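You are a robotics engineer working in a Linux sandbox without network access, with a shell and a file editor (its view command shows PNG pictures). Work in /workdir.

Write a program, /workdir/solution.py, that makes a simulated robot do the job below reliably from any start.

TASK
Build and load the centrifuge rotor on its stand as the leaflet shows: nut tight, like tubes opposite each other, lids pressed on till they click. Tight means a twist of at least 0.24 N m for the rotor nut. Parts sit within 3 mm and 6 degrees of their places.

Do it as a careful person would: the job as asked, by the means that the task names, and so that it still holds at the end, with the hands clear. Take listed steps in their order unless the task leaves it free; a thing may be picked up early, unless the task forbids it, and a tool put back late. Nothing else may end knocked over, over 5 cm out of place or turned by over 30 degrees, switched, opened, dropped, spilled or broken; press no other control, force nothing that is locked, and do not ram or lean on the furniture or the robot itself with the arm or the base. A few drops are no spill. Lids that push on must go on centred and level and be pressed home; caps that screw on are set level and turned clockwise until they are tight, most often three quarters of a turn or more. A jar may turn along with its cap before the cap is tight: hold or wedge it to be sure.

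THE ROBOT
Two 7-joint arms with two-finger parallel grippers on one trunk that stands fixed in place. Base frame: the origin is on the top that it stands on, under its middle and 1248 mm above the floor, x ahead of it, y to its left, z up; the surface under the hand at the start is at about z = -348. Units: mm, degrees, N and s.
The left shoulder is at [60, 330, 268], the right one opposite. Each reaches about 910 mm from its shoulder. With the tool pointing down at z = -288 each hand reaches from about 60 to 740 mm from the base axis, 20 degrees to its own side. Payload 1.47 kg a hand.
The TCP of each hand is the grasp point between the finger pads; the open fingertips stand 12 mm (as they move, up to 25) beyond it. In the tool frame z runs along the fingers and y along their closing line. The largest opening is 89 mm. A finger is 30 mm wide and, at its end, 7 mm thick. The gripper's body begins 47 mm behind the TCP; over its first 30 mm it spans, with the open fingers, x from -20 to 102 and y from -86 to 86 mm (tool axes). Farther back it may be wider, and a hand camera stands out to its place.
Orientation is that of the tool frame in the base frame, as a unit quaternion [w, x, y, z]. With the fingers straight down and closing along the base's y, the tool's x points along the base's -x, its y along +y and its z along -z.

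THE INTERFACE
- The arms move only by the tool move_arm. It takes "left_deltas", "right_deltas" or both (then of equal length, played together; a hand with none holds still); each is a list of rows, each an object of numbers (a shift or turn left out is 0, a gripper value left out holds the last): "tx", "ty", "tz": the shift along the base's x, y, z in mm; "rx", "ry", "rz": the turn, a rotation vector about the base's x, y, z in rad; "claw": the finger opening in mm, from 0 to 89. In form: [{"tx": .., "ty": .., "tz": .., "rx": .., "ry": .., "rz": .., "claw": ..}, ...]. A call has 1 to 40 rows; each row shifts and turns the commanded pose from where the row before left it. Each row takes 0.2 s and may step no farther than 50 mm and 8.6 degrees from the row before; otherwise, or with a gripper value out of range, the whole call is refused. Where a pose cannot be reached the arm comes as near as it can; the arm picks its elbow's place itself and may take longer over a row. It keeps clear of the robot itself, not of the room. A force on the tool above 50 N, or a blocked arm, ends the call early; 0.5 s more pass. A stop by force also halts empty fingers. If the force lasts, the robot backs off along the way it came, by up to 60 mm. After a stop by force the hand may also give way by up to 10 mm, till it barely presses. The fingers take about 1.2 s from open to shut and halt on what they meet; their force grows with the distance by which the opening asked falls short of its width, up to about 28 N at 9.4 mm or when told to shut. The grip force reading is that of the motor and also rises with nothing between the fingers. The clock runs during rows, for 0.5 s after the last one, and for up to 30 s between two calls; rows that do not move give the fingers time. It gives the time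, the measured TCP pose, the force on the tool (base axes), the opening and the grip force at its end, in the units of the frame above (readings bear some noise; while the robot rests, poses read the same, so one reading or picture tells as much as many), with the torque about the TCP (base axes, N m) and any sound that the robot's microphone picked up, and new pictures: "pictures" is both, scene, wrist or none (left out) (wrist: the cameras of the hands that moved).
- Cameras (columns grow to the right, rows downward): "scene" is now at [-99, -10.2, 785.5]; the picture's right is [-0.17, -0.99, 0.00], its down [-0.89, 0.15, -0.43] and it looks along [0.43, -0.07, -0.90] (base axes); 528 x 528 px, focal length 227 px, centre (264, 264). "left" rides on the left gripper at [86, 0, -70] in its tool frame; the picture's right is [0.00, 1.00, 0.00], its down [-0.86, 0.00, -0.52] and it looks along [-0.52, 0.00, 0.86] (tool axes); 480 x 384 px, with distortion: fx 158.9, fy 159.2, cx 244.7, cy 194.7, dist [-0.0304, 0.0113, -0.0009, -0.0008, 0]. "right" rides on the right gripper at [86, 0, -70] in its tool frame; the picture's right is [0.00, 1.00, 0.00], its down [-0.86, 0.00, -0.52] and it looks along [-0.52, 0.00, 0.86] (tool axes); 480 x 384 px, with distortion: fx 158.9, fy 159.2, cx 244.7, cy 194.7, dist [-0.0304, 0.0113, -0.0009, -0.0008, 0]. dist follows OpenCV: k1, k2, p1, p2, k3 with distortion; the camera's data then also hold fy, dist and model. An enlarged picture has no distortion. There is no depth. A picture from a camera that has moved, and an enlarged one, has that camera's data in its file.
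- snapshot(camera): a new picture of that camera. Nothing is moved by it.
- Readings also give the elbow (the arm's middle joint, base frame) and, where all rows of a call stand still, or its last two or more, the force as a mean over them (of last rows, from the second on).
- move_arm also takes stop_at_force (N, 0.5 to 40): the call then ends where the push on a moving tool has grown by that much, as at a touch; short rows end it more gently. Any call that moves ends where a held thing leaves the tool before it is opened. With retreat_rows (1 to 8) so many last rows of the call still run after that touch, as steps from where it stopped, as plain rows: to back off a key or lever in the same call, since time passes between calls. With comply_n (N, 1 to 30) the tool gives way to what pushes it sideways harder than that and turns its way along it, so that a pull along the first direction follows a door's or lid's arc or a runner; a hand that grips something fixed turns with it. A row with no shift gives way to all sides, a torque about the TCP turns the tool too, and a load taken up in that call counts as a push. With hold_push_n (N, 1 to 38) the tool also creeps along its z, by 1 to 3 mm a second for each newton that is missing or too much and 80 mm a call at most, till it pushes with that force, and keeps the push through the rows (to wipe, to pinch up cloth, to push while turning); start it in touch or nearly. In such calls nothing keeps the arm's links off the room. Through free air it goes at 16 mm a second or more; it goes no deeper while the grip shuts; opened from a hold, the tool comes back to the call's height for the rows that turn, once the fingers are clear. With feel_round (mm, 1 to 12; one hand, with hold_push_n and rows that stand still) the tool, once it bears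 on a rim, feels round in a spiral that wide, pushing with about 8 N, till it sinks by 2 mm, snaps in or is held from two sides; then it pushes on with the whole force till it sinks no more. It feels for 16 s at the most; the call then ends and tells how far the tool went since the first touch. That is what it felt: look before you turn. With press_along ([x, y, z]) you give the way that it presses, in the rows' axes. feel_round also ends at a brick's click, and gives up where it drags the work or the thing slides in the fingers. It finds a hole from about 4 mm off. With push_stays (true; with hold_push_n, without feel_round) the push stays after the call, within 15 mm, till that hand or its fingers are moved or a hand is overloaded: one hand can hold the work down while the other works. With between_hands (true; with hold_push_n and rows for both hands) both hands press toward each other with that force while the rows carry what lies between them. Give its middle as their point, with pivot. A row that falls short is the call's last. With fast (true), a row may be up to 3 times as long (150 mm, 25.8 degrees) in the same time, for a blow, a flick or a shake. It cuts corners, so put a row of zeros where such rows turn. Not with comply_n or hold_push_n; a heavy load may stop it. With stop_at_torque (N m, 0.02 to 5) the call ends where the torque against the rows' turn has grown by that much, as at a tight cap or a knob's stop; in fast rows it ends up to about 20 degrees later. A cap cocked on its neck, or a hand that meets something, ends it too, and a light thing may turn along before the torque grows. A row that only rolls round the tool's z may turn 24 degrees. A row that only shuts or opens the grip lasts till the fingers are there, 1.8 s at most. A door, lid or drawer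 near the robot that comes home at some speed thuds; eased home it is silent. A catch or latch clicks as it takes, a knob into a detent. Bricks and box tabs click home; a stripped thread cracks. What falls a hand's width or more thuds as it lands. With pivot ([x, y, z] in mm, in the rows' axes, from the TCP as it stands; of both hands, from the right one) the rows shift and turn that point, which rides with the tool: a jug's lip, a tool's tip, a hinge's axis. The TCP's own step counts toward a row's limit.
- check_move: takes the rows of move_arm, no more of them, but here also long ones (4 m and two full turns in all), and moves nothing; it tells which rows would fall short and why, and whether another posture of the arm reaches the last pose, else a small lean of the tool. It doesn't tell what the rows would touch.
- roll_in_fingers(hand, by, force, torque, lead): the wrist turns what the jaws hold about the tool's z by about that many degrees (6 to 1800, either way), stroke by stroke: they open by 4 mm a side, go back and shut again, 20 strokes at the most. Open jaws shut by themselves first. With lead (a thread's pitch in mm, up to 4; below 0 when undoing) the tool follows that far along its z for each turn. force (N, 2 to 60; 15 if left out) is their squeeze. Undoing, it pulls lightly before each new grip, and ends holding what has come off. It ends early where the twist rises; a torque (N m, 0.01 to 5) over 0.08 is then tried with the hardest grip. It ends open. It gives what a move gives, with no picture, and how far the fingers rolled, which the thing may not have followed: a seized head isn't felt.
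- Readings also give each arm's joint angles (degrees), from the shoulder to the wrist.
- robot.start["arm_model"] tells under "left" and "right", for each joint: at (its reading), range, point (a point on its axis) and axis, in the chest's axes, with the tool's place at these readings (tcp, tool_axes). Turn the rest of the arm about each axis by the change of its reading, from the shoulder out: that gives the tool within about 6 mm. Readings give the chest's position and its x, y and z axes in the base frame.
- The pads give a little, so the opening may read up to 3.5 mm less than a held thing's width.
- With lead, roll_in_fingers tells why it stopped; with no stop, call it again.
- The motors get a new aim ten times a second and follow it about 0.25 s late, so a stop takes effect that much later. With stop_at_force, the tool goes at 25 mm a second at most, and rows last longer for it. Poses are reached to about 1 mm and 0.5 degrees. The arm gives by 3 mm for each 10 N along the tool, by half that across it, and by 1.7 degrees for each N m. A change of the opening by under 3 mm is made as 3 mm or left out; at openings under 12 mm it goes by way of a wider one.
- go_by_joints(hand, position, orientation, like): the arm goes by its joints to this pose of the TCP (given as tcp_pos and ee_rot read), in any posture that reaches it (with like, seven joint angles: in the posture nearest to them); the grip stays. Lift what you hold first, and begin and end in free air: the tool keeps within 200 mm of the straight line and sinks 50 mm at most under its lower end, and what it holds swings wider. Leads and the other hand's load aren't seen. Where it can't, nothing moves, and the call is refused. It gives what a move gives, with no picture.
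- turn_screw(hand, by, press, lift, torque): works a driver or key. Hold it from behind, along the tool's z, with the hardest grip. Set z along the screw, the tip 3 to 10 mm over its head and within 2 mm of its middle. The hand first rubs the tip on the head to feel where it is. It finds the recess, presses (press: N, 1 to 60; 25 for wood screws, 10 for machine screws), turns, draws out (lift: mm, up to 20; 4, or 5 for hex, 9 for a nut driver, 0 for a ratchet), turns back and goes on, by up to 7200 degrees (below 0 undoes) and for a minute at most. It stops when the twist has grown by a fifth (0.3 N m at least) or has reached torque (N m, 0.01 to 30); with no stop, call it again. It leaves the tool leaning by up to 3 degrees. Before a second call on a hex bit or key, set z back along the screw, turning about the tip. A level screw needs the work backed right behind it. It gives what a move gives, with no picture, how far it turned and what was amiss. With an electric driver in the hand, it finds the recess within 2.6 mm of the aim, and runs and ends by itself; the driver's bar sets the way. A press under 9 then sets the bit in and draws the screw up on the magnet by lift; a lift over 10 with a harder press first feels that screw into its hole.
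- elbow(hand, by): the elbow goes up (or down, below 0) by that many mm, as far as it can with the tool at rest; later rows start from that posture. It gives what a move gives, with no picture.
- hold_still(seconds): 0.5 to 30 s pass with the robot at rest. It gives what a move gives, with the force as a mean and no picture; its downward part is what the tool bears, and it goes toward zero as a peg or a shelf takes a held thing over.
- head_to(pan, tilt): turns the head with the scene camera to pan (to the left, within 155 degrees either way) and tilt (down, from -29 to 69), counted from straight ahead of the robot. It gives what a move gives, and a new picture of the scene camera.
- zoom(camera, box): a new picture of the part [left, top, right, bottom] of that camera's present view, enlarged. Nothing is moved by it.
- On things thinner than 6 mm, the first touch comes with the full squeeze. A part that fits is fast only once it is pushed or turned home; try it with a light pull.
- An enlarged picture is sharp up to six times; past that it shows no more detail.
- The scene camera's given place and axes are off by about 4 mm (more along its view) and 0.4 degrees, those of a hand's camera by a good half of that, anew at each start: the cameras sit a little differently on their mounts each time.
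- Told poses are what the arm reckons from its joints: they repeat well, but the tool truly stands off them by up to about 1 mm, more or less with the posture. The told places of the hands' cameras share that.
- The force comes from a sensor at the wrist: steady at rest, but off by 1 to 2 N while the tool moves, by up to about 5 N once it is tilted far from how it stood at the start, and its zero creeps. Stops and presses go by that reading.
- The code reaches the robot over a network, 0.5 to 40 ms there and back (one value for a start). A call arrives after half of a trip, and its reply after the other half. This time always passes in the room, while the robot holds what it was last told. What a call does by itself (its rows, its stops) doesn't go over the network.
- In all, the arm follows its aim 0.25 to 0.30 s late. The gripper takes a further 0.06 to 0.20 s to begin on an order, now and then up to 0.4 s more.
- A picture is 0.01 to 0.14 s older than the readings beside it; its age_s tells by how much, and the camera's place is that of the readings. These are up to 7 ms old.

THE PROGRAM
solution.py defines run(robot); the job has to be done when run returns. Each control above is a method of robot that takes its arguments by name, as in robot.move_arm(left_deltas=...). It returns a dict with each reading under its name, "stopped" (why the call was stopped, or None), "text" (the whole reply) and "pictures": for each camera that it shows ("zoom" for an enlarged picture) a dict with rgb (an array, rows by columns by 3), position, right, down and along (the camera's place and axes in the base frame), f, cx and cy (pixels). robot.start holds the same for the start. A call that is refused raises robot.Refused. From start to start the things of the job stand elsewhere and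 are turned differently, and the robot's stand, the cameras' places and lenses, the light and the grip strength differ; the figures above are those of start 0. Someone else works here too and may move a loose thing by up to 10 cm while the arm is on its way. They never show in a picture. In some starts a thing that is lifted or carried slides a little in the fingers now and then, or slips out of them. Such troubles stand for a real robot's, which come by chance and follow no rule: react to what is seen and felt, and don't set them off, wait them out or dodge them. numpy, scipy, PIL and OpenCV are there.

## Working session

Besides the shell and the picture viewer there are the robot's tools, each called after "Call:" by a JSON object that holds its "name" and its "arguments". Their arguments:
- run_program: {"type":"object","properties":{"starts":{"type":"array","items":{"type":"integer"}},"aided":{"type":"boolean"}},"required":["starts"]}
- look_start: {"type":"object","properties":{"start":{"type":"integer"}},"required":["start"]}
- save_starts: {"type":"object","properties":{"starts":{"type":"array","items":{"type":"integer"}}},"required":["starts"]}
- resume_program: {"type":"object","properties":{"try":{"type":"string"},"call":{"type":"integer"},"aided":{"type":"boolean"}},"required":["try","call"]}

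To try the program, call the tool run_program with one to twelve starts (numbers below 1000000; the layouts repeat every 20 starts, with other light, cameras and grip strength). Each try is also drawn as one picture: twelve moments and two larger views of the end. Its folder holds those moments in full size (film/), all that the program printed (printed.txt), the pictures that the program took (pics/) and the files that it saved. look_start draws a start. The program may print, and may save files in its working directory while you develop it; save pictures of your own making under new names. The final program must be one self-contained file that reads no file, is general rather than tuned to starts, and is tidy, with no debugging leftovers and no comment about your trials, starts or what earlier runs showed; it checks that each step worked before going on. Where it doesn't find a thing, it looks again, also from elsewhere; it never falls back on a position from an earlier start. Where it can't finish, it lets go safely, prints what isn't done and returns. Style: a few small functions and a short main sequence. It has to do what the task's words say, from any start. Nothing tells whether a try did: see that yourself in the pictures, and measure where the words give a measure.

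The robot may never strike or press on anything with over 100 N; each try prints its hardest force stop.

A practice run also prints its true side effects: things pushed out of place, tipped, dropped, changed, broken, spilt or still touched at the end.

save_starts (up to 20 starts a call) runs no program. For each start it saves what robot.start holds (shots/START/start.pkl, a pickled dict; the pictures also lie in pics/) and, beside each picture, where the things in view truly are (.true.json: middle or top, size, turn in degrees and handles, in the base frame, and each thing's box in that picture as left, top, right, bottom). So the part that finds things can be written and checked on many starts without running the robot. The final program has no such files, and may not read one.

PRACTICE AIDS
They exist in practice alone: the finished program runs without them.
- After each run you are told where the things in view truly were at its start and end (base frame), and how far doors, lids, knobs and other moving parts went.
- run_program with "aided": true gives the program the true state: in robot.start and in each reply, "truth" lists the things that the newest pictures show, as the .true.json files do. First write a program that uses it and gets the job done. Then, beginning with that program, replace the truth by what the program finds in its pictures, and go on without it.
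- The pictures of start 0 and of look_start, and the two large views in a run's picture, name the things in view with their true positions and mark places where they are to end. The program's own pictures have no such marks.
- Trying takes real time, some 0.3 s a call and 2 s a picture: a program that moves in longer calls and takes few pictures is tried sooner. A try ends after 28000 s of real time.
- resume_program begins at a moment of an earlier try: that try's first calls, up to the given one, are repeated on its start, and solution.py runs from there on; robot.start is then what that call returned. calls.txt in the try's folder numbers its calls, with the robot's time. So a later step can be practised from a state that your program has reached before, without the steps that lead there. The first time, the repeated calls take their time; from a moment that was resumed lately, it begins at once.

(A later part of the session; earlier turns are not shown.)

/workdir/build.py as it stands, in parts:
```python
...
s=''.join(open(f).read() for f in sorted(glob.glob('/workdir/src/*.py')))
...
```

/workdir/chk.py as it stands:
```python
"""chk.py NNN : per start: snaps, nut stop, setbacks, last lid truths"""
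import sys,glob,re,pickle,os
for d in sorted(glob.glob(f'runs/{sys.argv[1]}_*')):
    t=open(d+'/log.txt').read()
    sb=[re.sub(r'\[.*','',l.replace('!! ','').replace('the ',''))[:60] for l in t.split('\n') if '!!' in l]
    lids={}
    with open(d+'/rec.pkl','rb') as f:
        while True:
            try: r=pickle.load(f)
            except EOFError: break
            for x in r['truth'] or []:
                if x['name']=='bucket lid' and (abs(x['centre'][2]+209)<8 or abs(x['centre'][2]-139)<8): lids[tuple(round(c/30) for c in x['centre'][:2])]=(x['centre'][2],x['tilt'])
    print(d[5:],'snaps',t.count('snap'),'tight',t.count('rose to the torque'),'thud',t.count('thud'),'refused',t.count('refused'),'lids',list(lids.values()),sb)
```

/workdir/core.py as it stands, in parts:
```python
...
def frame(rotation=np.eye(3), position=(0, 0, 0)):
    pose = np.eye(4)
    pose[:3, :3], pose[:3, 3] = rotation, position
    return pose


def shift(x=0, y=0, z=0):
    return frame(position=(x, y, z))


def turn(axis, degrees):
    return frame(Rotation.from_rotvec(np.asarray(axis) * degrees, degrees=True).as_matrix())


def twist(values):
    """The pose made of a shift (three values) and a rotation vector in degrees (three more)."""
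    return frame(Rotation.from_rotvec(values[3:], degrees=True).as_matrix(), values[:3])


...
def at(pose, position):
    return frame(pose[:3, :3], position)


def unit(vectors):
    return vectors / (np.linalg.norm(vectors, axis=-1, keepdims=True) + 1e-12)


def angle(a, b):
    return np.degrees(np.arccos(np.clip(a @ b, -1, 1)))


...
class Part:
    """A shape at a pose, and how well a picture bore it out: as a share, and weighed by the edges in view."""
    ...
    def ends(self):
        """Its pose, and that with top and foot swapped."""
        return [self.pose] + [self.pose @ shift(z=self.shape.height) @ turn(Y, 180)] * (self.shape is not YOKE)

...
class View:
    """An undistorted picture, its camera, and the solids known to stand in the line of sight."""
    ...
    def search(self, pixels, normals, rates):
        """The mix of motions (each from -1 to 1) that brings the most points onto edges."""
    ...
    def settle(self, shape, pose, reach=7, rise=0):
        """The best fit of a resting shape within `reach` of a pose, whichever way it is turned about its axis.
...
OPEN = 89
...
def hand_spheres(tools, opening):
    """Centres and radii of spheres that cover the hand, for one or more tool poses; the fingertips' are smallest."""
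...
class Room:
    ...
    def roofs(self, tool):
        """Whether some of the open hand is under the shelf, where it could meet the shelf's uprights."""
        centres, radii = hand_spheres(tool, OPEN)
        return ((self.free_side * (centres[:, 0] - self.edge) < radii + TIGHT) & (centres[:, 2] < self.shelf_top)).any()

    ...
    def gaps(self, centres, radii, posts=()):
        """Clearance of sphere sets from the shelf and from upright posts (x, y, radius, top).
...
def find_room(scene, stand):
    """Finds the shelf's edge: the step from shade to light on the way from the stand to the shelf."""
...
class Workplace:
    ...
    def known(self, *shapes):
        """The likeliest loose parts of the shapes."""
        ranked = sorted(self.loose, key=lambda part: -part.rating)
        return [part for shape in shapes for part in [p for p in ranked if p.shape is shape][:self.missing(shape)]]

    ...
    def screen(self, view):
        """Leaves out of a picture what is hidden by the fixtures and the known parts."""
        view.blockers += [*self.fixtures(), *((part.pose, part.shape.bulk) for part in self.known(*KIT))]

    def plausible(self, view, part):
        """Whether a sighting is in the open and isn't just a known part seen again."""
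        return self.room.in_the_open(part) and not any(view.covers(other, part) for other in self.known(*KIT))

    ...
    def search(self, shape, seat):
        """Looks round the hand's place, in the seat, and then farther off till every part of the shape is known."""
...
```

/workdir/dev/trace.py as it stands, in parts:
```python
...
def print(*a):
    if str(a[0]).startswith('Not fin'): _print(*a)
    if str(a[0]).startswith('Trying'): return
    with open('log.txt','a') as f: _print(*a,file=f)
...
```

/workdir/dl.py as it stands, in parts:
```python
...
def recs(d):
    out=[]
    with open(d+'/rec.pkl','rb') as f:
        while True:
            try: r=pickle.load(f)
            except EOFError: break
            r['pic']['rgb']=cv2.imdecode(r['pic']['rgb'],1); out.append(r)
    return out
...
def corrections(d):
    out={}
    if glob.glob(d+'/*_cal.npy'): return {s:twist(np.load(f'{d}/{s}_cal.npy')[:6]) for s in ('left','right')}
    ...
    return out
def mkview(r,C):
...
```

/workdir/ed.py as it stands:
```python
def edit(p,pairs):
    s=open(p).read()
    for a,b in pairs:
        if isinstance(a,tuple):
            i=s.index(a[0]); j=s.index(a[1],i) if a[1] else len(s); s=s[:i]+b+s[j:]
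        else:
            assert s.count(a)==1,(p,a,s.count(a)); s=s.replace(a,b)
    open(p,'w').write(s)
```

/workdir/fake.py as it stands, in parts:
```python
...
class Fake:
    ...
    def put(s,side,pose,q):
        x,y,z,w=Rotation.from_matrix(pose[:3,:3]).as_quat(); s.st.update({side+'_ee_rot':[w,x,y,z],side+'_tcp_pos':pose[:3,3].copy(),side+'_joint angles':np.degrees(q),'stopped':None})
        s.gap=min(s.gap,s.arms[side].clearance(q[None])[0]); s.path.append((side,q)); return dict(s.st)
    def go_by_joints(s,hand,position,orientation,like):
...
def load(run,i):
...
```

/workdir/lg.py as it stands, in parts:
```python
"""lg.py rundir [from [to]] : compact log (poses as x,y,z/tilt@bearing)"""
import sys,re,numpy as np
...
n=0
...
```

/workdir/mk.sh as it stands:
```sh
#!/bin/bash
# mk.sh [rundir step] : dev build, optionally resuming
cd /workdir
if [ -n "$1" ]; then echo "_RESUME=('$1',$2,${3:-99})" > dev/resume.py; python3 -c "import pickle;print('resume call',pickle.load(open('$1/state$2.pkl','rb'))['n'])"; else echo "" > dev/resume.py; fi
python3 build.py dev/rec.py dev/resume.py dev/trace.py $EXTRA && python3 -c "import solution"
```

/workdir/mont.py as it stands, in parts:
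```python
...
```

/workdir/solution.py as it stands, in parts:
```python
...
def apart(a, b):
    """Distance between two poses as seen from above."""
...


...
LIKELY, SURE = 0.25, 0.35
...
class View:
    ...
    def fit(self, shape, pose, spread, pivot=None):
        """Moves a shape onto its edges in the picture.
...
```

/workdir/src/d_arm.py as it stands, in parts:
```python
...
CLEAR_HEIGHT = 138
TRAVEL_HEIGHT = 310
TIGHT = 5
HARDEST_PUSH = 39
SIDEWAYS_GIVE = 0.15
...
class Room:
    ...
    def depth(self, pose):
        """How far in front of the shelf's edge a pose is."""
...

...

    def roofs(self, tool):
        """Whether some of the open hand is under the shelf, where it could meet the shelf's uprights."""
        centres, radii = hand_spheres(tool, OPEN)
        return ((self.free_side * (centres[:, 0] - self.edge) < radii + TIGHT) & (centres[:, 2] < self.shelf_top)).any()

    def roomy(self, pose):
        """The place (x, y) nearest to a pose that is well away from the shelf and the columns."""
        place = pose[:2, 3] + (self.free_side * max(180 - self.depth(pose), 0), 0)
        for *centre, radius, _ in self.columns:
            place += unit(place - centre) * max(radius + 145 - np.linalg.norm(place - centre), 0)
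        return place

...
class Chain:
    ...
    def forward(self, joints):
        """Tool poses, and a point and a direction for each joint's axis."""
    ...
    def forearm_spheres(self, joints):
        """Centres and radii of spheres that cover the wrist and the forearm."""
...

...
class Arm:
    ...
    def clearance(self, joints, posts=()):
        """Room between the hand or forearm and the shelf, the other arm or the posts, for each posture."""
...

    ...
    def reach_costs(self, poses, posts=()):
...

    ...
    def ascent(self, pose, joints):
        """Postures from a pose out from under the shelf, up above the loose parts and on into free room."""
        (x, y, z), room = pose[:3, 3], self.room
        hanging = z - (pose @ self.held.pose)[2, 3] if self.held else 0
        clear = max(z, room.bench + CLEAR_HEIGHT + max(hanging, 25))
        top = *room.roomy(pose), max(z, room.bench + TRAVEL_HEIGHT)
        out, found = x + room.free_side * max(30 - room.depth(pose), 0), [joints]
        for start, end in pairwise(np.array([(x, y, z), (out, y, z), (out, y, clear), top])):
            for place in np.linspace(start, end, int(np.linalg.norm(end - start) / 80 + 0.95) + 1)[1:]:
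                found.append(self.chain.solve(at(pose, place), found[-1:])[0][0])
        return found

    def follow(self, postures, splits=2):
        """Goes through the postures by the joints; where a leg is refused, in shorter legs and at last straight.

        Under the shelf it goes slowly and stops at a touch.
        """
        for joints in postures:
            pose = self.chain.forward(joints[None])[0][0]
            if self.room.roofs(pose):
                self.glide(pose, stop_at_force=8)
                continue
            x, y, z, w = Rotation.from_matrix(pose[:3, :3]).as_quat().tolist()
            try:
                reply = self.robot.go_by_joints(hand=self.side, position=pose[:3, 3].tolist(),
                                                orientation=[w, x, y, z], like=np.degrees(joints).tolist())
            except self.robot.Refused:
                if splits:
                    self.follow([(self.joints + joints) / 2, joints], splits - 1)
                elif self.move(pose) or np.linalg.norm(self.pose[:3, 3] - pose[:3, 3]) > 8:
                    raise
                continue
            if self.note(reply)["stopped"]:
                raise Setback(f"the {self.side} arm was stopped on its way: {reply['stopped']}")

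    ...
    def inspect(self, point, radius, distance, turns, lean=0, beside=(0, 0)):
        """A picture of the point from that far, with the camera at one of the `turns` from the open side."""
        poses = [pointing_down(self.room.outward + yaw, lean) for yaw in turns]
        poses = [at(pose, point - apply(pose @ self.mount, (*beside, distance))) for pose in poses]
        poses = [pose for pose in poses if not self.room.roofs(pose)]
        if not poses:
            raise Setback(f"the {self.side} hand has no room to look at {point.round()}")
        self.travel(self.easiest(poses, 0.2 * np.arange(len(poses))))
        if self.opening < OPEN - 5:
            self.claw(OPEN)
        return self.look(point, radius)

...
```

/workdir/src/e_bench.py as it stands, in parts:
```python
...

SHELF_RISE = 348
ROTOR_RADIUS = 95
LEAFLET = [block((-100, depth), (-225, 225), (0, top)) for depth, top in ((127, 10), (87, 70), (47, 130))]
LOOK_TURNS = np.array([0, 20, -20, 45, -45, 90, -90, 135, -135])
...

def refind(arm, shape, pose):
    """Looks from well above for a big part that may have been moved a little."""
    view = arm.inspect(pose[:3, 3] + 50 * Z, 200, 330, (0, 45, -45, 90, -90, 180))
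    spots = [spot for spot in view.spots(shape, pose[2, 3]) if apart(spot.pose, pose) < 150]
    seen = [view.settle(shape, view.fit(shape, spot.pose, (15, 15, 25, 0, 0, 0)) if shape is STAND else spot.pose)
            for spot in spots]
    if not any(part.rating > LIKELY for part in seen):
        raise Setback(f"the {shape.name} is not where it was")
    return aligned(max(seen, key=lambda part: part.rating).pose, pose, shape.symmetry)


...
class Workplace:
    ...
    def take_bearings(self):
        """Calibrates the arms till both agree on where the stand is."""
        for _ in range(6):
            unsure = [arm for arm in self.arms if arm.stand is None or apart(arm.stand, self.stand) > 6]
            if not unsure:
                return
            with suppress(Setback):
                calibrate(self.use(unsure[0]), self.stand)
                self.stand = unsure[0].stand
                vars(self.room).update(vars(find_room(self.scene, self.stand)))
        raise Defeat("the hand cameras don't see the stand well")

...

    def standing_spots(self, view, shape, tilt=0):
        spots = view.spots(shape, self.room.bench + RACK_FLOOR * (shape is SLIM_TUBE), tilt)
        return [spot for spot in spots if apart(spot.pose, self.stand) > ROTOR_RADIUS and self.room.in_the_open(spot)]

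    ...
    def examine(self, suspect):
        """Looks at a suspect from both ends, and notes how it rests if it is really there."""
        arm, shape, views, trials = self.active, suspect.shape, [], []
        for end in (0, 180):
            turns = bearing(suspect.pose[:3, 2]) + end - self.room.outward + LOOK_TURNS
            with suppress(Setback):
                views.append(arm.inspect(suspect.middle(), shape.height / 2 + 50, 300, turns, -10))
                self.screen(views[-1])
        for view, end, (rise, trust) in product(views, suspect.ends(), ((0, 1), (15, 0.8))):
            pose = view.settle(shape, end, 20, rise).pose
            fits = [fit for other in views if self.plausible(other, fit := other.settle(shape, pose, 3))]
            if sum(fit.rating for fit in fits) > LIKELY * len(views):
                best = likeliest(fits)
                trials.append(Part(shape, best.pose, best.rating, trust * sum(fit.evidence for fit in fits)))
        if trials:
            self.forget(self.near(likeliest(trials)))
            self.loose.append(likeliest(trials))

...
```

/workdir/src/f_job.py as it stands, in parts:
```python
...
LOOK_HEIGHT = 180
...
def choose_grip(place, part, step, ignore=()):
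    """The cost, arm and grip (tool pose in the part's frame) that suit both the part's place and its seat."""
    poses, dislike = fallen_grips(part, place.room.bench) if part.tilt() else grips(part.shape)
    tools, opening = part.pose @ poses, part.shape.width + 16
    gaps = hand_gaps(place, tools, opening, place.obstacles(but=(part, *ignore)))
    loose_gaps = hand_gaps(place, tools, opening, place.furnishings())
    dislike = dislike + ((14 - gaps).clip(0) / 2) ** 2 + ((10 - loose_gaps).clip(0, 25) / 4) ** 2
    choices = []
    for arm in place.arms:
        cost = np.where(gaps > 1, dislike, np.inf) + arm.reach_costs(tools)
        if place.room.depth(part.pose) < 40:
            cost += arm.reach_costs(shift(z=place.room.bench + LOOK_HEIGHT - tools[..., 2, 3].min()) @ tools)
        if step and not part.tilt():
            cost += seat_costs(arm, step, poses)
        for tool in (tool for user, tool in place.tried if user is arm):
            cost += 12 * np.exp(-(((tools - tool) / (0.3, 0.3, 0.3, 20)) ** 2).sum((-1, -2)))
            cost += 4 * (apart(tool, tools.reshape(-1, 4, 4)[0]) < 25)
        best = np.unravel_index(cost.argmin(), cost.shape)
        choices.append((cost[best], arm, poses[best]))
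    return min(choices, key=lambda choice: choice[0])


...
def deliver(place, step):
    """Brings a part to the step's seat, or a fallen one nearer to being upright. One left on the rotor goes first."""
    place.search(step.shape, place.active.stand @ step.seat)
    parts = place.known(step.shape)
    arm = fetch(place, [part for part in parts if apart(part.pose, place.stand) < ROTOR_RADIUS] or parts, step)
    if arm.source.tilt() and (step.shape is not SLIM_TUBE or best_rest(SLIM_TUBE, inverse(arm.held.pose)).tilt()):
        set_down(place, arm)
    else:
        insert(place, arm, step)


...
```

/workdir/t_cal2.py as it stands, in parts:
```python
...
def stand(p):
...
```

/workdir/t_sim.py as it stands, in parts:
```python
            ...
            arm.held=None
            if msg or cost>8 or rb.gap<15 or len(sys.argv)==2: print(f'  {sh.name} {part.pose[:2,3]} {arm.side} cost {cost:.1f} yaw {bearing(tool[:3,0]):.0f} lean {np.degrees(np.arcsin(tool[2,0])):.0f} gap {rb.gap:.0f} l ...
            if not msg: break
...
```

```bash
cd /workdir && python3 chk.py 031; grep -h SEAT runs/031_*/log.txt | grep -v "\[\]" ; grep -c SEAT runs/031_*/log.txt
```

```text
031_start119 snaps 4 tight 1 thud 0 refused 0 lids [(-210.0, 0)] ["#45 left hand camera doesn't see stand well", '#316 bucket is turned', '#417 bucket is turned']
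031_start125 snaps 4 tight 1 thud 0 refused 2 lids [(-210.0, 0)] []
031_start127 snaps 4 tight 1 thud 0 refused 1 lids [(-209.0, 0)] []
031_start141 snaps 4 tight 1 thud 0 refused 0 lids [(139.0, 0)] ["#499 right hand doesn't reach "]
#694 SEAT wide tube ['<wide tube [ 450.65   30.65 -318.05    2.4    -2.03  -59.08] r0.50>']
#643 SEAT wide tube ['<wide tube [ 434.05  -30.28 -320.35    0.67   -2.61  -16.39] r0.46>']
#730 SEAT wide tube ['<wide tube [129.41 -16.54  34.51  -5.54   1.68   7.12] r0.49>']
#776 SEAT wide tube ['<wide tube [263.06  15.94  31.37   4.57   2.08  67.07] r0.50>']
runs/031_start119/log.txt:12
runs/031_start125/log.txt:12
runs/031_start127/log.txt:12
runs/031_start141/log.txt:12
```

```bash
cd /workdir && export OMP_NUM_THREADS=1 OPENBLAS_NUM_THREADS=1; python3 lg.py 031_start141 480 530 | cut -c1-200; sed -n '492,503p' runs/031_start141/state.txt | cut -c1-160; cat > t_seat.py <<'EOF'
from dl import *
import fake,core,sys
for d in sorted(glob.glob('runs/031_*')):
    R=recs(d); C=corrections(d); txt=open(d+'/log.txt').read(); out=[]
    for m in re.finditer(r'== step (\d+) .* at call (\d+)',txt):
        i,n=int(m[1]),int(m[2])
        if f'#{n} SEAT' not in txt: continue
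        rb,pl,steps=fake.load(d[5:],i); recd=[r for r in R if r['tag']=='examine' and n-20<r['n']<=n]
        views=[mkview(r,C) for r in recd]
        for v in views: pl.screen(v)
        sh=steps[i].shape; sus=Part(sh,shift(z=12)@pl.active.stand@steps[i].seat); best=[0]
        for view,end,(rise,trust) in product(views,sus.ends(),((0,1),(15,.8))):
            pose=view.settle(sh,end,20,rise).pose
            fits=[f.rating for o in views if pl.plausible(o,f:=o.settle(sh,pose,3))]
            if sum(fits)>sum(best): best=fits
        out.append(f"{sh.name}:{len(views)}:"+'+'.join('%.2f'%b for b in best))
    print(d,' '.join(out))
EOF
python3 t_seat.py; python3 - <<'EOF'
import re,glob,numpy as np,collections
D=collections.defaultdict(list)
for f in glob.glob('/workdir/runs/02[79]_*/log.txt'):
    for m in re.finditer(r'measure \(\w+ \[([a-z ]+)\] \(4 4.*? r([\d.]+)>',open(f).read()): D[m[1]].append(float(m[2]))
for k,v in D.items(): print(k,len(v),np.percentile(v,[5,25,50]))
EOF
```

```text
#482 examine (<195,-72,46 r0.00>) ()
#482 SEAT slim adapter []
== step 7 slim adapter at call 482
#495 approach (right <457,-283,1 r0.61> 0,0,112/170@90) -> <458,-284,1 r0.69>
#499 !! the right hand doesn't reach [ 458. -283. 251.]
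#506 look_at_held (right) <22,-1,111/170@-180 r0.72>
#510 put_down (right 256,206,1 ) 
492 move_arm approach 858.4 [-128.5, 849.4, 341.6] 88.6 0.0 [-0.3, -0.7, 0.2] [457.5, -282.6, 136.3] 56.2 0.1 [-0.6, -0.1, 0.3]
493 zoom approach None None None None None None None None None
494 move_arm approach 859.7 [-128.6, 849.4, 341.6] 88.6 0.2 [-0.3, -0.7, 0.1] [457.4, -284.2, 125.1] 56.2 0.0 [-0.1, 0.3, 0.7]
495 move_arm approach 860.9 [-128.5, 849.4, 341.6] 88.6 0.0 [-0.3, -0.7, 0.2] [457.3, -283.6, 113.4] 56.2 0.0 [-0.3, -0.2, 0.6]
496 move_arm fetch 862.4 [-128.6, 849.4, 341.6] 88.6 0.1 [-0.2, -0.6, 0.2] [457.3, -283.6, 113.4] 39.6 26.9 [-0.1, -0.1, 0.8]
497 move_arm fetch 864.6 [-128.5, 849.4, 341.6] 88.6 0.0 [-0.3, -0.6, 0.2] [457.6, -283.3, 183.0] 39.6 27.4 [-0.5, 0.0, -0.9]
498 move_arm  868.0 [-128.5, 849.4, 341.7] 88.6 0.1 [-0.3, -0.6, 0.3] [455.4, -282.8, 248.6] 39.6 27.2 [-2.9, 0.0, -5.7]
499 move_arm  868.8 [-128.5, 849.4, 341.7] 88.6 0.0 [-0.4, -0.7, 0.2] [455.6, -283.1, 248.5] 39.6 26.5 [-7.6, 0.9, -8.2]
500 go_by_joints put_down 870.4 [-128.5, 849.4, 341.6] 88.6 0.0 [-0.3, -0.7, 0.2] [390.6, -282.5, 281.5] 39.6 27.4 [-0.7, -0.1, -0.7]
501 go_by_joints put_down 871.5 [-128.4, 849.4, 341.6] 88.6 0.0 [-0.3, -0.7, 0.3] [324.7, -282.6, 310.8] 39.6 27.1 [-0.4, 0.0, -0.4]
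502 go_by_joints put_down 873.7 [-128.8, 849.5, 341.6] 88.6 0.1 [-0.4, -0.6, 0.2] [384.6, -64.7, 356.6] 39.6 27.4 [-0.1, 0.2, -0.2]
503 go_by_joints put_down 875.9 [-128.6, 849.5, 341.4] 88.6 0.1 [-0.4, -0.7, 0.3] [257.0, 205.0, 309.9] 39.6 27.1 [-0.3, -0.1, -0.6]
runs/031_start119 yoke:2:0.01+0.01 nut:2:0.00 bucket:2:0.17+0.17 bucket:2:0.09+0.24 slim adapter:2:0.00 wide adapter:2:0.00 slim tube:2:0.05+0.06 slim tube:2:0.05+0.00 wide tube:2:0.00+0.41 wide tube:2:0.48+0.04 lid:2:0.00+0.00 lid:2:0.00+0.00
runs/031_start125 yoke:2:0.03+0.03 nut:2:0.00 bucket:2:0.20+0.07 bucket:2:0.13+0.12 slim adapter:2:0.00 wide adapter:2:0.00 slim tube:2:0.08+0.00 slim tube:2:0.00+0.04 wide tube:2:0.04+0.37 wide tube:2:0.05+0.51 lid:2:0.00 lid:2:0.02+0.00
runs/031_start127 yoke:2:0.02+0.01 nut:2:0.00 bucket:2:0.18+0.14 bucket:2:0.05+0.17 slim adapter:2:0.00 wide adapter:2:0.00 slim tube:2:0.03+0.00 slim tube:2:0.03+0.00 wide tube:2:0.45+0.05 wide tube:2:0.02+0.02 lid:2:0.02+0.01 lid:2:0.00+0.00
runs/031_start141 yoke:2:0.03+0.02 nut:2:0.00 bucket:2:0.27+0.06 bucket:2:0.22+0.01 slim adapter:2:0.00 wide adapter:2:0.00 slim tube:2:0.02+0.04 slim tube:2:0.00+0.09 wide tube:2:0.50+0.20 wide tube:2:0.50+0.06 lid:2:0.00+0.00 lid:2:0.00+0.00
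```

```bash
cd /workdir && export OMP_NUM_THREADS=1 OPENBLAS_NUM_THREADS=1; nproc; python3 t_sim.py 031_start141 2>&1 | cut -c1-190; python3 - <<'EOF'
import glob,re,numpy as np
for d in sorted(glob.glob('/workdir/runs/02[79]_*')+glob.glob('/workdir/runs/031_*')):
    out=[]
    for l in open(d+'/state.txt'):
        p=l.split(); v=re.findall(r'\[(.*?)\]',l)
        if len(v)==4 and p[2] not in('lower_into_seat','tighten','press_home'):
            v=[np.array(x.split(','),float) for x in v]; w=re.findall(r'\] ([\d.]+) ([\d.]+) \[',l)
            for k in (0,2):
                if np.linalg.norm(v[k+1])>4.5 and p[1]=='go_by_joints': out.append(f"{p[0]}:{v[k].round()}{v[k+1]}")
    if out: print(d[14:],out[:6])
EOF
```

```text
1
  yoke [257. 210.] right cost 1.9 yaw 0 lean 0 gap 32 legs 21 [ 63.  36.   8. 103.  -7.  41.  75.] [ 97. -12. -28. 151.  -9.  40.  68.] 
  nut [347. 479.] left cost 1.7 yaw 0 lean 0 gap 38 legs 23 [-49.  -2.  21. 159.   2.  23. -29.] [ 62. -15.   7. 148.   2.  47. -16.] 
  bucket [370. 366.] left cost 0.6 yaw 80 lean 0 gap 39 legs 12 [ -3. -18.  -4. 159.  -2.  39.  75.] [ 57.  -9.   1. 144.   0.  44. -25.] 
  bucket [247. 406.] left cost 9.7 yaw -25 lean -20 gap 10 legs 14 [  3. -30. -14. 165. -20.  63. -21.] [117.  -8. -44. 140.  11.  59.  44.] 
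  bucket [160. 467.] left cost 8.6 yaw 55 lean -20 gap 28 legs 15 [-39. -35. -17. 167.  -9.  67.   9.] [ 47. -21.   6. 154.  23.  59.  46.] 
  bucket [111. 224.] left cost 11.9 yaw -45 lean -30 gap 39 legs 10 [ 53. -36.   2. 170.   6.  76.   7.] [ 53.  12.   8. 119.  23.  70.  40.] 
  slim adapter [ 123. -229.] right cost 12.6 yaw 60 lean -20 gap 24 legs 20 [ 58. -52.   1. 174.  -0.  78.  -1.] [ 60.   6.   1. 121.  -2.  72.  -5.] 
  slim adapter [ 457. -283.] right cost 44.2 yaw -165 lean -30 gap 18 legs 16 [ 12. -11.   4. 161.  58.   0. 124.] [ 65. -14.  -2. 148.  32.  61.  52.] 
  wide adapter [ 367. -328.] right cost 0.7 yaw -30 lean 0 gap 23 legs 11 [ 12. -21. -12. 159.  -6.  42.  35.] [ 66.  -3.   8. 135.   1.  48. -24.] 
  wide adapter [ 237. -334.] right cost 6.1 yaw -0 lean -10 gap 23 legs 11 [ -1. -47.   0. 173.   0.  64.  -1.] [ 61. -21.   2. 150.  -0.  61.  -4.] 
  slim tube [ 387. -403.] right cost 0.3 yaw -45 lean 0 gap 32 legs 11 [ -1. -19. -11. 152.  -5.  46.  36.] [ 64. -10.  -4. 139.  -1.  52.   8.] 
  slim tube [ 274. -404.] right cost 4.2 yaw -15 lean -10 gap 2 legs 14 [ -7. -36. -12. 162.  -8.  63.   3.] [ 90. -29. -15. 154.   3.  49. 113.] 
  wide tube [ 298. -491.] right cost 1.1 yaw -90 lean 0 gap 21 legs 14 [-24. -28. -11. 161.  -7.  46.  61.] [ 62.  -5.  11. 134.   1.  51. -24.] 
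  wide tube [ 218. -486.] right cost 2.5 yaw 15 lean 0 gap 21 legs 11 [  9. -73. -55. 168. -53.  80. -16.] [ 61. -32.   2. 157.   1.  55.  -6.] 
  lid [ 313. -192.] right cost 0.5 yaw 30 lean 0 gap 65 legs 10 [ 28. -13.   1. 165.   0.  28.  -2.] [ 56. -10.   4. 139.   1.  51.  -8.] 
  lid [ 226. -159.] left cost 7.1 yaw -45 lean -10 gap 1 legs 23 [ 49.  31.  23. 107.  -9.  54.  31.] [ 109.  -29.  -26.  155.  -25.   46. -132.] 
  lid [ 139. -150.] left cost 4.9 yaw -165 lean 0 gap -4 legs 17 [ 38.  26.  43. 123. -28.  40. -65.] [ 55. -34.  11. 158.   7.  55. -53.] 
  lid [ 207. -243.] left cost 7.9 yaw 15 lean -20 gap 28 legs 11 [73. 37. -5. 95. 29. 53. 66.] [ 70.   9.  -3. 115.  10.  74.  24.] 
031_start141 legs 264 cpu 49
[-104.   16.   -8.   78.    2.   86.   24.]
[-104.   16.   -8.   78.    2.   86.   24.]
029_start125 ['592:[ 217.  539. -130.][10.5  0.6  3.3]', '1374:[ 216.  539. -130.][8.6 1.  3.7]', '1465:[ 216.  587. -130.][13.1  2.4  4.1]']
029_start131 ['153:[ 391. -270.  -37.][-0.1  0.2 -4.5]']
029_start133 ['148:[ 391. -258. -185.][ 0.1 -0.3 -4.6]']
031_start125 ['166:[383.  70. -37.][ 0.2  0.  -4.5]']
```

```bash
cd /workdir && export OMP_NUM_THREADS=1 OPENBLAS_NUM_THREADS=1; for d in 027_start101 029_start141 031_start141 024_start1 024_start21 018_start1; do echo $d $(grep -o "edge [0-9.]*" runs/$d/log.txt | tail -1); grep -E "fetch" runs/$d/log.txt | grep "slim adapter" | sed 's/.*->//' | cut -c1-200;  python3 lg.py $d | grep -E "approach.*<45[0-9],-28"; done; cat > t_gap.py <<'EOF'
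from fake import *
rb,pl,steps=load('031_start141',7); arm=pl.arms[1]; step=steps[7]; part=pl.known(step.shape)[0]
np.set_printoptions(precision=1)
import re
l=[l for l in open('runs/031_start141/log.txt') if l.startswith('#495 approach')][0]; print(l)
v=[np.array(x.split(),float) for x in re.findall(r'\[([-\d\. ]+)\]',l)]
tool=twist(v[2])@twist(v[1]); print(tool, pl.room)
for z in range(113,320,15):
    T=at(tool,[*tool[:2,3],z]); c,r=hand_spheres(T,40); g=pl.room.gaps(c[:,None],r[:,None])[0]; i=g.argmin()
    c2,r2=hand_spheres(T,OPEN); print(z,'gap %.1f'%g[i],c[i],r[i],'open %.1f'%pl.room.gaps(c2,r2)[0],pl.room.roofs(T))
EOF
python3 t_gap.py
```

```text
027_start101 edge 515.7
 right <slim adapter [  37.86    0.    106.73 -145.51  -84.81   25.65] r0.00> w40.0 q[ 58. -57.   1. 165.   1.  92.  -2.]
 right <slim adapter [  57.15    0.     99.07  -19.9  -148.8     4.82] r0.00> w39.6 q[  14.  -25.   -6.  159.  -38.   23. -125.]
#554 approach (right <457,-281,0 r0.59> 0,0,114/150@-15) -> <456,-284,0 r0.50>
029_start141 edge 505.8
 right <slim adapter [  38.52    0.    107.11 -145.89  -84.15   25.65] r0.00> w40.0 q[ 56. -57.   2. 165.   1.  92.  -3.]
 right <slim adapter [  56.06    0.     98.82   19.62 -149.33   -4.98] r0.00> w39.6 q[-10. -27.  20. 160.  37.  19. 143.]
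#434 approach (right <457,-283,1 r0.62> 0,0,114/150@15) -> <457,-284,1 r0.66>
031_start141 edge 503.9
 right <slim adapter [  38.98    0.    106.68 -145.8   -84.27   25.81] r0.00> w40.0 q[ 56. -57.   2. 164.   1.  93.  -3.]
 right <slim adapter [  19.96    0.    110.87  122.02 -121.84  -10.9 ] r0.00> w39.6 q[  2. -10.   0. 136.  12.  54.  84.]
 left <slim adapter [  0.03   0.   108.95 166.1  -68.93  -0.  ] r0.00> w39.6 q[ -5. -58.  34. 162.  29.  73.  50.]
#495 approach (right <457,-283,1 r0.61> 0,0,112/170@90) -> <458,-284,1 r0.69>
024_start1 edge 502.3
 right <slim adapter [  38.77    0.    106.72 -146.02  -83.51   26.3 ] r0.00> w40.0 q[ 56. -57.   2. 164.   1.  92.  -3.]
 right <slim adapter [  38.84    0.    106.55    0.   -160.19    0.16] r0.00> w39.7 q[  43.  -27.  -37.  152.  -33.   34. -149.]
 left <slim adapter [  39.03    0.    105.7    -0.33 -160.19   -0.16] r0.00> w39.2 q[  60.   53.    5.   50.  -23.   70. -111.]
#601 approach (right <458,-285,0 r0.55> 0,0,114/160@0) -> <458,-286,0 r0.60>
#640 approach (left <458,-286,0 r1.00> 0,0,114/160@0) -> <457,-285,-0 r0.69>
024_start21 edge 522.4
 right <slim adapter [  38.92    0.    106.79 -145.6   -83.98   25.6 ] r0.00> w40.0 q[ 56. -57.   2. 165.   1.  92.  -3.]
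 right <slim adapter [  38.31    0.    106.92  -41.49 -155.51    7.35] r0.00> w39.6 q[  24.  -19.  -12.  148.  -28.   39. -119.]
#591 approach (right <459,-286,-2 r0.57> 0,0,114/160@-30) -> <460,-286,-1 r0.55>
018_start1 edge 502.2
#495 approach ( right <slim adapter [ 456.96 -282.59    0.57    0.      0.      0.  ] r0.61> [   0.      0.    112.25 -122.05  122.05   10.68]) -> <slim adapter [ 457.6  -283.57    0.75    0.      0.      0.  ] r0.69> 

[[  -0.    -1.    -0.   457.6]
 [  -1.    -0.     0.2 -283.6]
 [  -0.2    0.    -1.   113. ]
 [   0.     0.     0.     1. ]] Room(bench=np.float64(0.8365323757118847), edge=np.float64(504.62186295173825), free_side=-1, shelf_top=np.float64(351.8365323757119), columns=[(60, 330, 55, 330), (60, -330, 55, 330), (0, 0, 45, 900)])
113 gap 4.0 [ 511.6 -291.6  158.8] 13.0 open 2.8 True
128 gap 4.0 [ 511.6 -291.6  173.8] 13.0 open 2.8 True
143 gap 4.0 [ 511.6 -291.6  188.8] 13.0 open 2.8 True
158 gap 4.0 [ 511.6 -291.6  203.8] 13.0 open 2.8 True
173 gap 4.0 [ 511.6 -291.6  218.8] 13.0 open 2.8 True
188 gap -8.0 [ 477.6 -300.9  286.5] 35.0 open -8.0 True
203 gap -8.0 [ 477.6 -300.9  301.5] 35.0 open -8.0 True
218 gap -8.0 [ 477.6 -300.9  316.5] 35.0 open -8.0 True
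233 gap -8.0 [ 477.6 -300.9  331.5] 35.0 open -8.0 True
248 gap -8.0 [ 477.6 -300.9  346.5] 35.0 open -8.0 True
263 gap -10.0 [ 511.6 -291.6  308.8] 13.0 open -22.3 True
278 gap -20.0 [ 511.6 -291.6  323.8] 13.0 open -28.7 True
293 gap -20.0 [ 511.6 -291.6  338.8] 13.0 open -27.5 True
308 gap -11.0 [ 511.6 -291.6  353.8] 13.0 open -13.5 True
```

```bash
cd /workdir && export OMP_NUM_THREADS=1 OPENBLAS_NUM_THREADS=1; grep -ho "edge [0-9.]*" runs/02[479]_*/log.txt runs/031_*/log.txt | awk '{printf "%d\n",$2}' | sort -n | uniq -c | awk '{printf "%s:%s ",$2,$1}'; echo; python3 - <<'EOF'
from ed import edit
edit('src/d_arm.py',[
(('    def roofs(self, tool):','    def roomy('),
'''    def overhang(self, tools, rise=SHELF_RISE):
        """How far the open hand must back away from the shelf to rise that far; 0 if none of it is underneath."""
        centres, radii = hand_spheres(tools, OPEN)
        below = self.shelf_top - centres[..., 2]
        passing = (below > -radii) & (below < radii + rise + 60)
        return (passing * (radii + 10 - self.free_side * (centres[..., 0] - self.edge))).max(-1).clip(0)

'''),
('''TIGHT = 5
''','''SHELF_RISE = 348
TIGHT = 5
'''),
('''        out, found = x + room.free_side * max(30 - room.depth(pose), 0), [joints]
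''','''        out, found = x + room.free_side * max(30 - room.depth(pose), room.overhang(pose, clear - z)), [joints]
'''),
('''            if self.room.roofs(pose):
''','''            if self.room.overhang(pose):
'''),
('''if not self.room.roofs(pose)]''','''if not self.room.overhang(pose)]'''),
])
edit('src/e_bench.py',[('''SHELF_RISE = 348
''','')])
edit('src/f_job.py',[
('''    dislike = dislike + ((14 - gaps).clip(0) / 2) ** 2 + ((10 - loose_gaps).clip(0, 25) / 4) ** 2
''','''    dislike = dislike + ((14 - gaps).clip(0) / 2) ** 2 + ((10 - loose_gaps).clip(0, 25) / 4) ** 2
    dislike += place.room.overhang(tools, CLEAR_HEIGHT).clip(max=40) / 2
'''),
('''        if place.room.depth(part.pose) < 40:
            cost += arm.reach_costs(shift(z=place.room.bench + LOOK_HEIGHT - tools[..., 2, 3].min()) @ tools)
''','''        if place.room.depth(part.pose) < 70:
            cost += arm.reach_costs(shift(z=place.room.bench + LOOK_HEIGHT - tools[..., 2, 3].min()) @ tools)
'''),
])
edit('src/e_bench.py',[
('''            if sum(fit.rating for fit in fits) > LIKELY * len(views):
''','''            ratings = [fit.rating for fit in fits] + [0] * (len(views) - len(fits))
            if (min(ratings) if self.on_rotor(suspect) else np.mean(ratings)) > LIKELY:
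'''),
('''    def standing_spots(self, view, shape, tilt=0):
''','''    def on_rotor(self, part):
        return apart(part.pose, self.stand) < 95

    def standing_spots(self, view, shape, tilt=0):
'''),
('''if apart(spot.pose, self.stand) > ROTOR_RADIUS and''','''if not self.on_rotor(spot) and'''),
('''ROTOR_RADIUS = 95
''',''),
])
edit('src/f_job.py',[("if apart(part.pose, place.stand) < ROTOR_RADIUS]","if place.on_rotor(part)]")])
edit('fake.py',[("        s.gap=min(s.gap,s.arms[side].clearance(q[None])[0]);","        a=s.arms[side]; Q=np.linspace(getattr(s,'q'+side,a.joints),q,6); setattr(s,'q'+side,q); s.gap=min(s.gap,a.room.gaps(*hand_spheres(a.chain.forward(Q)[0],OPEN)).min(),a.room.gaps(*a.chain.forearm_spheres(Q)).min());")])
EOF
python3 build.py; cp final_v1.py solution.py; awk 'length>120{print FILENAME": "FNR}' src/*.py; sed -i 's/if msg or cost>8 or rb.gap<15/if msg or cost>25 or rb.gap<12/' t_sim.py; ls -d runs/02[479]_* | sed 's/runs.//' | tr '\n' ' '; timeout 550 python3 t_sim.py 031_start141 027_start101 024_start21 027_start102 027_start103 027_start104 027_start105 027_start106 2>&1 | cut -c1-110
```

```text
113:1 117:1 126:1 127:4 128:5 129:1 130:10 131:6 132:3 133:5 134:1 135:7 136:6 137:2 138:2 139:2 140:3 141:3 142:3 179:1 181:1 188:1 189:1 502:1 503:1 505:1 507:2 508:1 513:1 514:1 515:1 522:1 
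024_start0 024_start1 024_start12 024_start14 024_start16 024_start2 024_start21 024_start26 024_start3 024_start39 024_start7 024_start9 027_start100 027_start101 027_start102 027_start103 027_start104 027_start105 027_start106 027_start107 027_start108 027_start109 027_start110 027_start111 029_start124 029_start125 029_start126 029_start127 029_start128 029_start129 029_start130 029_start131 029_start132 029_start133 029_start134 029_start141   slim adapter [ 457. -283.] right cost 48.1 yaw -165 lean -30 gap 16 legs 16 [ 12. -11.   4. 161.  58.   0. 1
031_start141 legs 264 cpu 57
  yoke [257. 210.] right cost 2.2 yaw -0 lean 0 gap 5 legs 23 [ 63.  36.   8. 103.  -7.  41.  75.] [ 97. -12. 
  slim adapter [ 457. -281.] right cost 42.4 yaw 165 lean -30 gap 27 legs 15 [   0.  -11.    3.  158.  -63.   
027_start101 legs 265 cpu 54
  slim adapter [ 459. -286.] right cost 39.5 yaw 150 lean -20 gap 22 legs 15 [  19.   -9.  -11.  153.  -36.   
024_start21 legs 254 cpu 55
027_start102 legs 221 cpu 50
  slim adapter [197. 211.] left cost 42.0 yaw -15 lean -20 gap 32 legs 14 [ 24.  64.  -5. 139. -67.  -7.  72.]
027_start103 legs 220 cpu 52
  lid [208. 324.] left cost 43.6 yaw 60 lean -20 gap 10 legs 10 [-52.  88.  25. 137.  44. -31. -22.] [48. 62. 
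027_start104 legs 215 cpu 50
no wide adapter
027_start105 legs 205 cpu 48
  lid [213. 312.] left cost 41.4 yaw 45 lean -30 gap 24 legs 13 [-30.  77.  12. 135.  17.  -4.   4.] [23. 79. 
027_start106 legs 221 cpu 58
```

```bash
cd /workdir && export OMP_NUM_THREADS=1 OPENBLAS_NUM_THREADS=1; for d in runs/02[479]_* runs/031_* runs/018_*; do n=${d##*start}; echo "$((n%20)) $n $(grep -ho 'edge [0-9.]*' $d/log.txt | cut -d' ' -f2 | tr '\n' ' ')"; done | sort -n | awk '{printf "%s(%s): %s %s | ",$1,$2,$3,$4}'; echo; timeout 560 python3 t_sim.py 027_start100 027_start107 027_start108 027_start109 027_start110 027_start111 029_start132 029_start133 029_start134 2>&1 | cut -c1-90
```

```text
0(0): 136.2 132.5 | 0(100): 128.4 128.0 | 1(1): 508.3 502.2 | 1(1): 508.3 502.3 | 1(101): 514.9 515.7 | 1(141): 507.2 503.9 | 1(141): 507.2 505.8 | 1(21): 513.9 522.4 | 2(102): 137.3 135.8 | 2(2): 135.8 130.6 | 3(103): 141.7 136.4 | 3(3): 140.8 136.9 | 4(104): 130.7 126.9 | 4(124): 128.5 127.8 | 4(4): 136.9 137.2 | 5(105): 128.1 128.3 | 5(125): 131.7 130.0 | 5(125): 131.7 130.1 | 5(5): 134.4 136.8 | 6(106): 141.6 141.5 | 6(126): 135.3 133.1 | 6(26): 139.6 136.9 | 6(6): 136.8 134.1 | 7(107): 135.0 133.6 | 7(127): 130.3 127.3 | 7(127): 130.3 127.4 | 7(7): 142.5 142.1 | 8(108): 129.4 130.6 | 8(128): 142.2 140.6 | 8(8): 131.7 133.0 | 9(109): 140.9 139.9 | 9(129): 136.4 133.7 | 9(9): 131.5 130.4 | 10(10): 133.7 130.4 | 10(110): 117.6 113.9 | 10(130): 137.8 138.7 | 11(11): 139.0 140.7 | 11(111): 135.5 133.2 | 11(131): 132.8 130.5 | 12(12): 136.9 134.8 | 12(132): 127.6 130.4 | 13(13): 131.8 128.0 | 13(133): 131.9 131.7 | 14(134): 133.5 131.2 | 14(14): 135.7 132.9 | 15(15): 138.5 137.8 | 16(16): 138.1 135.8 | 17(17): 131.2 128.9 | 18(18): 137.4 137.1 | 19(119): 181.2 179.6 | 19(19): 186.3 186.6 | 19(39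): 189.9 188.1 | 
027_start100 legs 202 cpu 50
027_start107 legs 207 cpu 51
no wide adapter
027_start108 legs 201 cpu 47
  bucket [ 209. -313.] right cost 33.8 yaw -45 lean -30 gap 21 legs 12 [-27.  68.  15. 141
027_start109 legs 216 cpu 52
027_start110 legs 212 cpu 49
  bucket [ 204. -331.] right cost 28.0 yaw -58 lean -40 gap 11 legs 13 [-42.  69.  11. 138
027_start111 legs 216 cpu 49
029_start132 legs 205 cpu 45
029_start133 legs 211 cpu 45
  slim adapter [188. 334.] left cost 33.5 yaw -15 lean -30 gap 27 legs 11 [ 12.  63.  -3. 
029_start134 legs 209 cpu 46
```

```bash
cd /workdir && export OMP_NUM_THREADS=1 OPENBLAS_NUM_THREADS=1; cat > t_edge2.py <<'EOF'
from dl import *
for d in sorted(glob.glob('runs/02[479]_*'),key=lambda d:int(d.split('start')[1])%20):
    t=open(d+'/log.txt').read(); s=pickle.load(open(d+'/state0.pkl','rb')); scene=View(s['start']['pictures']['scene'])
    seen=twist(np.array(re.search(r'find_stand.*?\[(.*?)\]',t)[1].split(),float)); stand=s['stand']
    e0=find_room(scene,stand).edge; eye=scene.pose[:3,3]
    a,b=(unit(p[:3,3]+13*Z-eye) for p in (seen,stand))
    scene.pose=at(frame(Rotation.from_rotvec(np.cross(a,b)).as_matrix())@scene.pose,eye)
    print(d[5:],'%.0f -> %.0f (%.1f deg)'%(e0,find_room(scene,stand).edge,angle(a,b)),end=' | ')
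EOF
python3 t_edge2.py
```

```text
027_start100 127 -> 131 (0.5 deg) | 024_start0 133 -> 95 (2.9 deg) | 024_start21 523 -> 525 (0.2 deg) | 024_start1 508 -> 514 (0.8 deg) | 027_start101 517 -> 509 (0.3 deg) | 029_start141 505 -> 513 (0.6 deg) | 024_start2 130 -> 136 (0.4 deg) | 027_start102 135 -> 135 (0.1 deg) | 027_start103 136 -> 136 (0.4 deg) | 024_start3 140 -> 132 (0.4 deg) | 027_start104 128 -> 134 (0.6 deg) | 029_start124 129 -> 179 (3.8 deg) | 027_start105 129 -> 131 (0.6 deg) | 029_start125 131 -> 133 (0.2 deg) | 024_start26 136 -> 76 (4.1 deg) | 029_start126 133 -> 135 (0.1 deg) | 027_start106 141 -> 135 (0.5 deg) | 029_start127 129 -> 131 (0.8 deg) | 027_start107 134 -> 132 (0.3 deg) | 024_start7 142 -> 134 (0.8 deg) | 029_start128 141 -> 183 (3.5 deg) | 027_start108 130 -> 132 (0.1 deg) | 024_start9 129 -> 139 (3.8 deg) | 027_start109 140 -> 136 (0.5 deg) | 029_start129 134 -> 132 (0.4 deg) | 027_start110 114 -> 128 (1.0 deg) | 029_start130 137 -> 133 (0.4 deg) | 029_start131 130 -> 134 (0.3 deg) | 027_start111 134 -> 134 (0.1 deg) | 024_start12 134 -> 134 (0.2 deg) | 029_start132 130 -> 132 (0.5 deg) | 029_start133 131 -> 133 (0.4 deg) | 024_start14 134 -> 134 (0.1 deg) | 029_start134 132 -> 134 (0.2 deg) | 024_start16 136 -> 134 (0.2 deg) | 024_start39 188 -> 186 (0.3 deg) | 
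```

```bash
cd /workdir && export OMP_NUM_THREADS=1 OPENBLAS_NUM_THREADS=1; python3 - <<'EOF'
from ed import edit
edit('src/e_bench.py',[
('''def refind(arm, shape, pose):
''','''def true_up(scene, sighted, stand):
    """Corrects the head camera's aim by where the stand really is, unless it has been moved since it was sighted."""
    eye = scene.told[:3, 3]
    told, real = (unit(pose[:3, 3] - eye) for pose in (sighted, stand))
    if angle(told, real) < 1.3:
        scene.pose = at(turn(unit(np.cross(told, real)), angle(told, real)) @ scene.told, eye)


def refind(arm, shape, pose):
'''),
('''        """Calibrates the arms till both agree on where the stand is."""
''','''        """Calibrates the arms till both agree on where the stand is."""
        sighted = self.stand
'''),
('''                self.stand = unsure[0].stand
''','''                self.stand = unsure[0].stand
                true_up(self.scene, sighted, self.stand)
'''),
])
EOF
./mk.sh; awk 'length>120{print FILENAME": "FNR}' src/*.py
```

```text
(no output)
```

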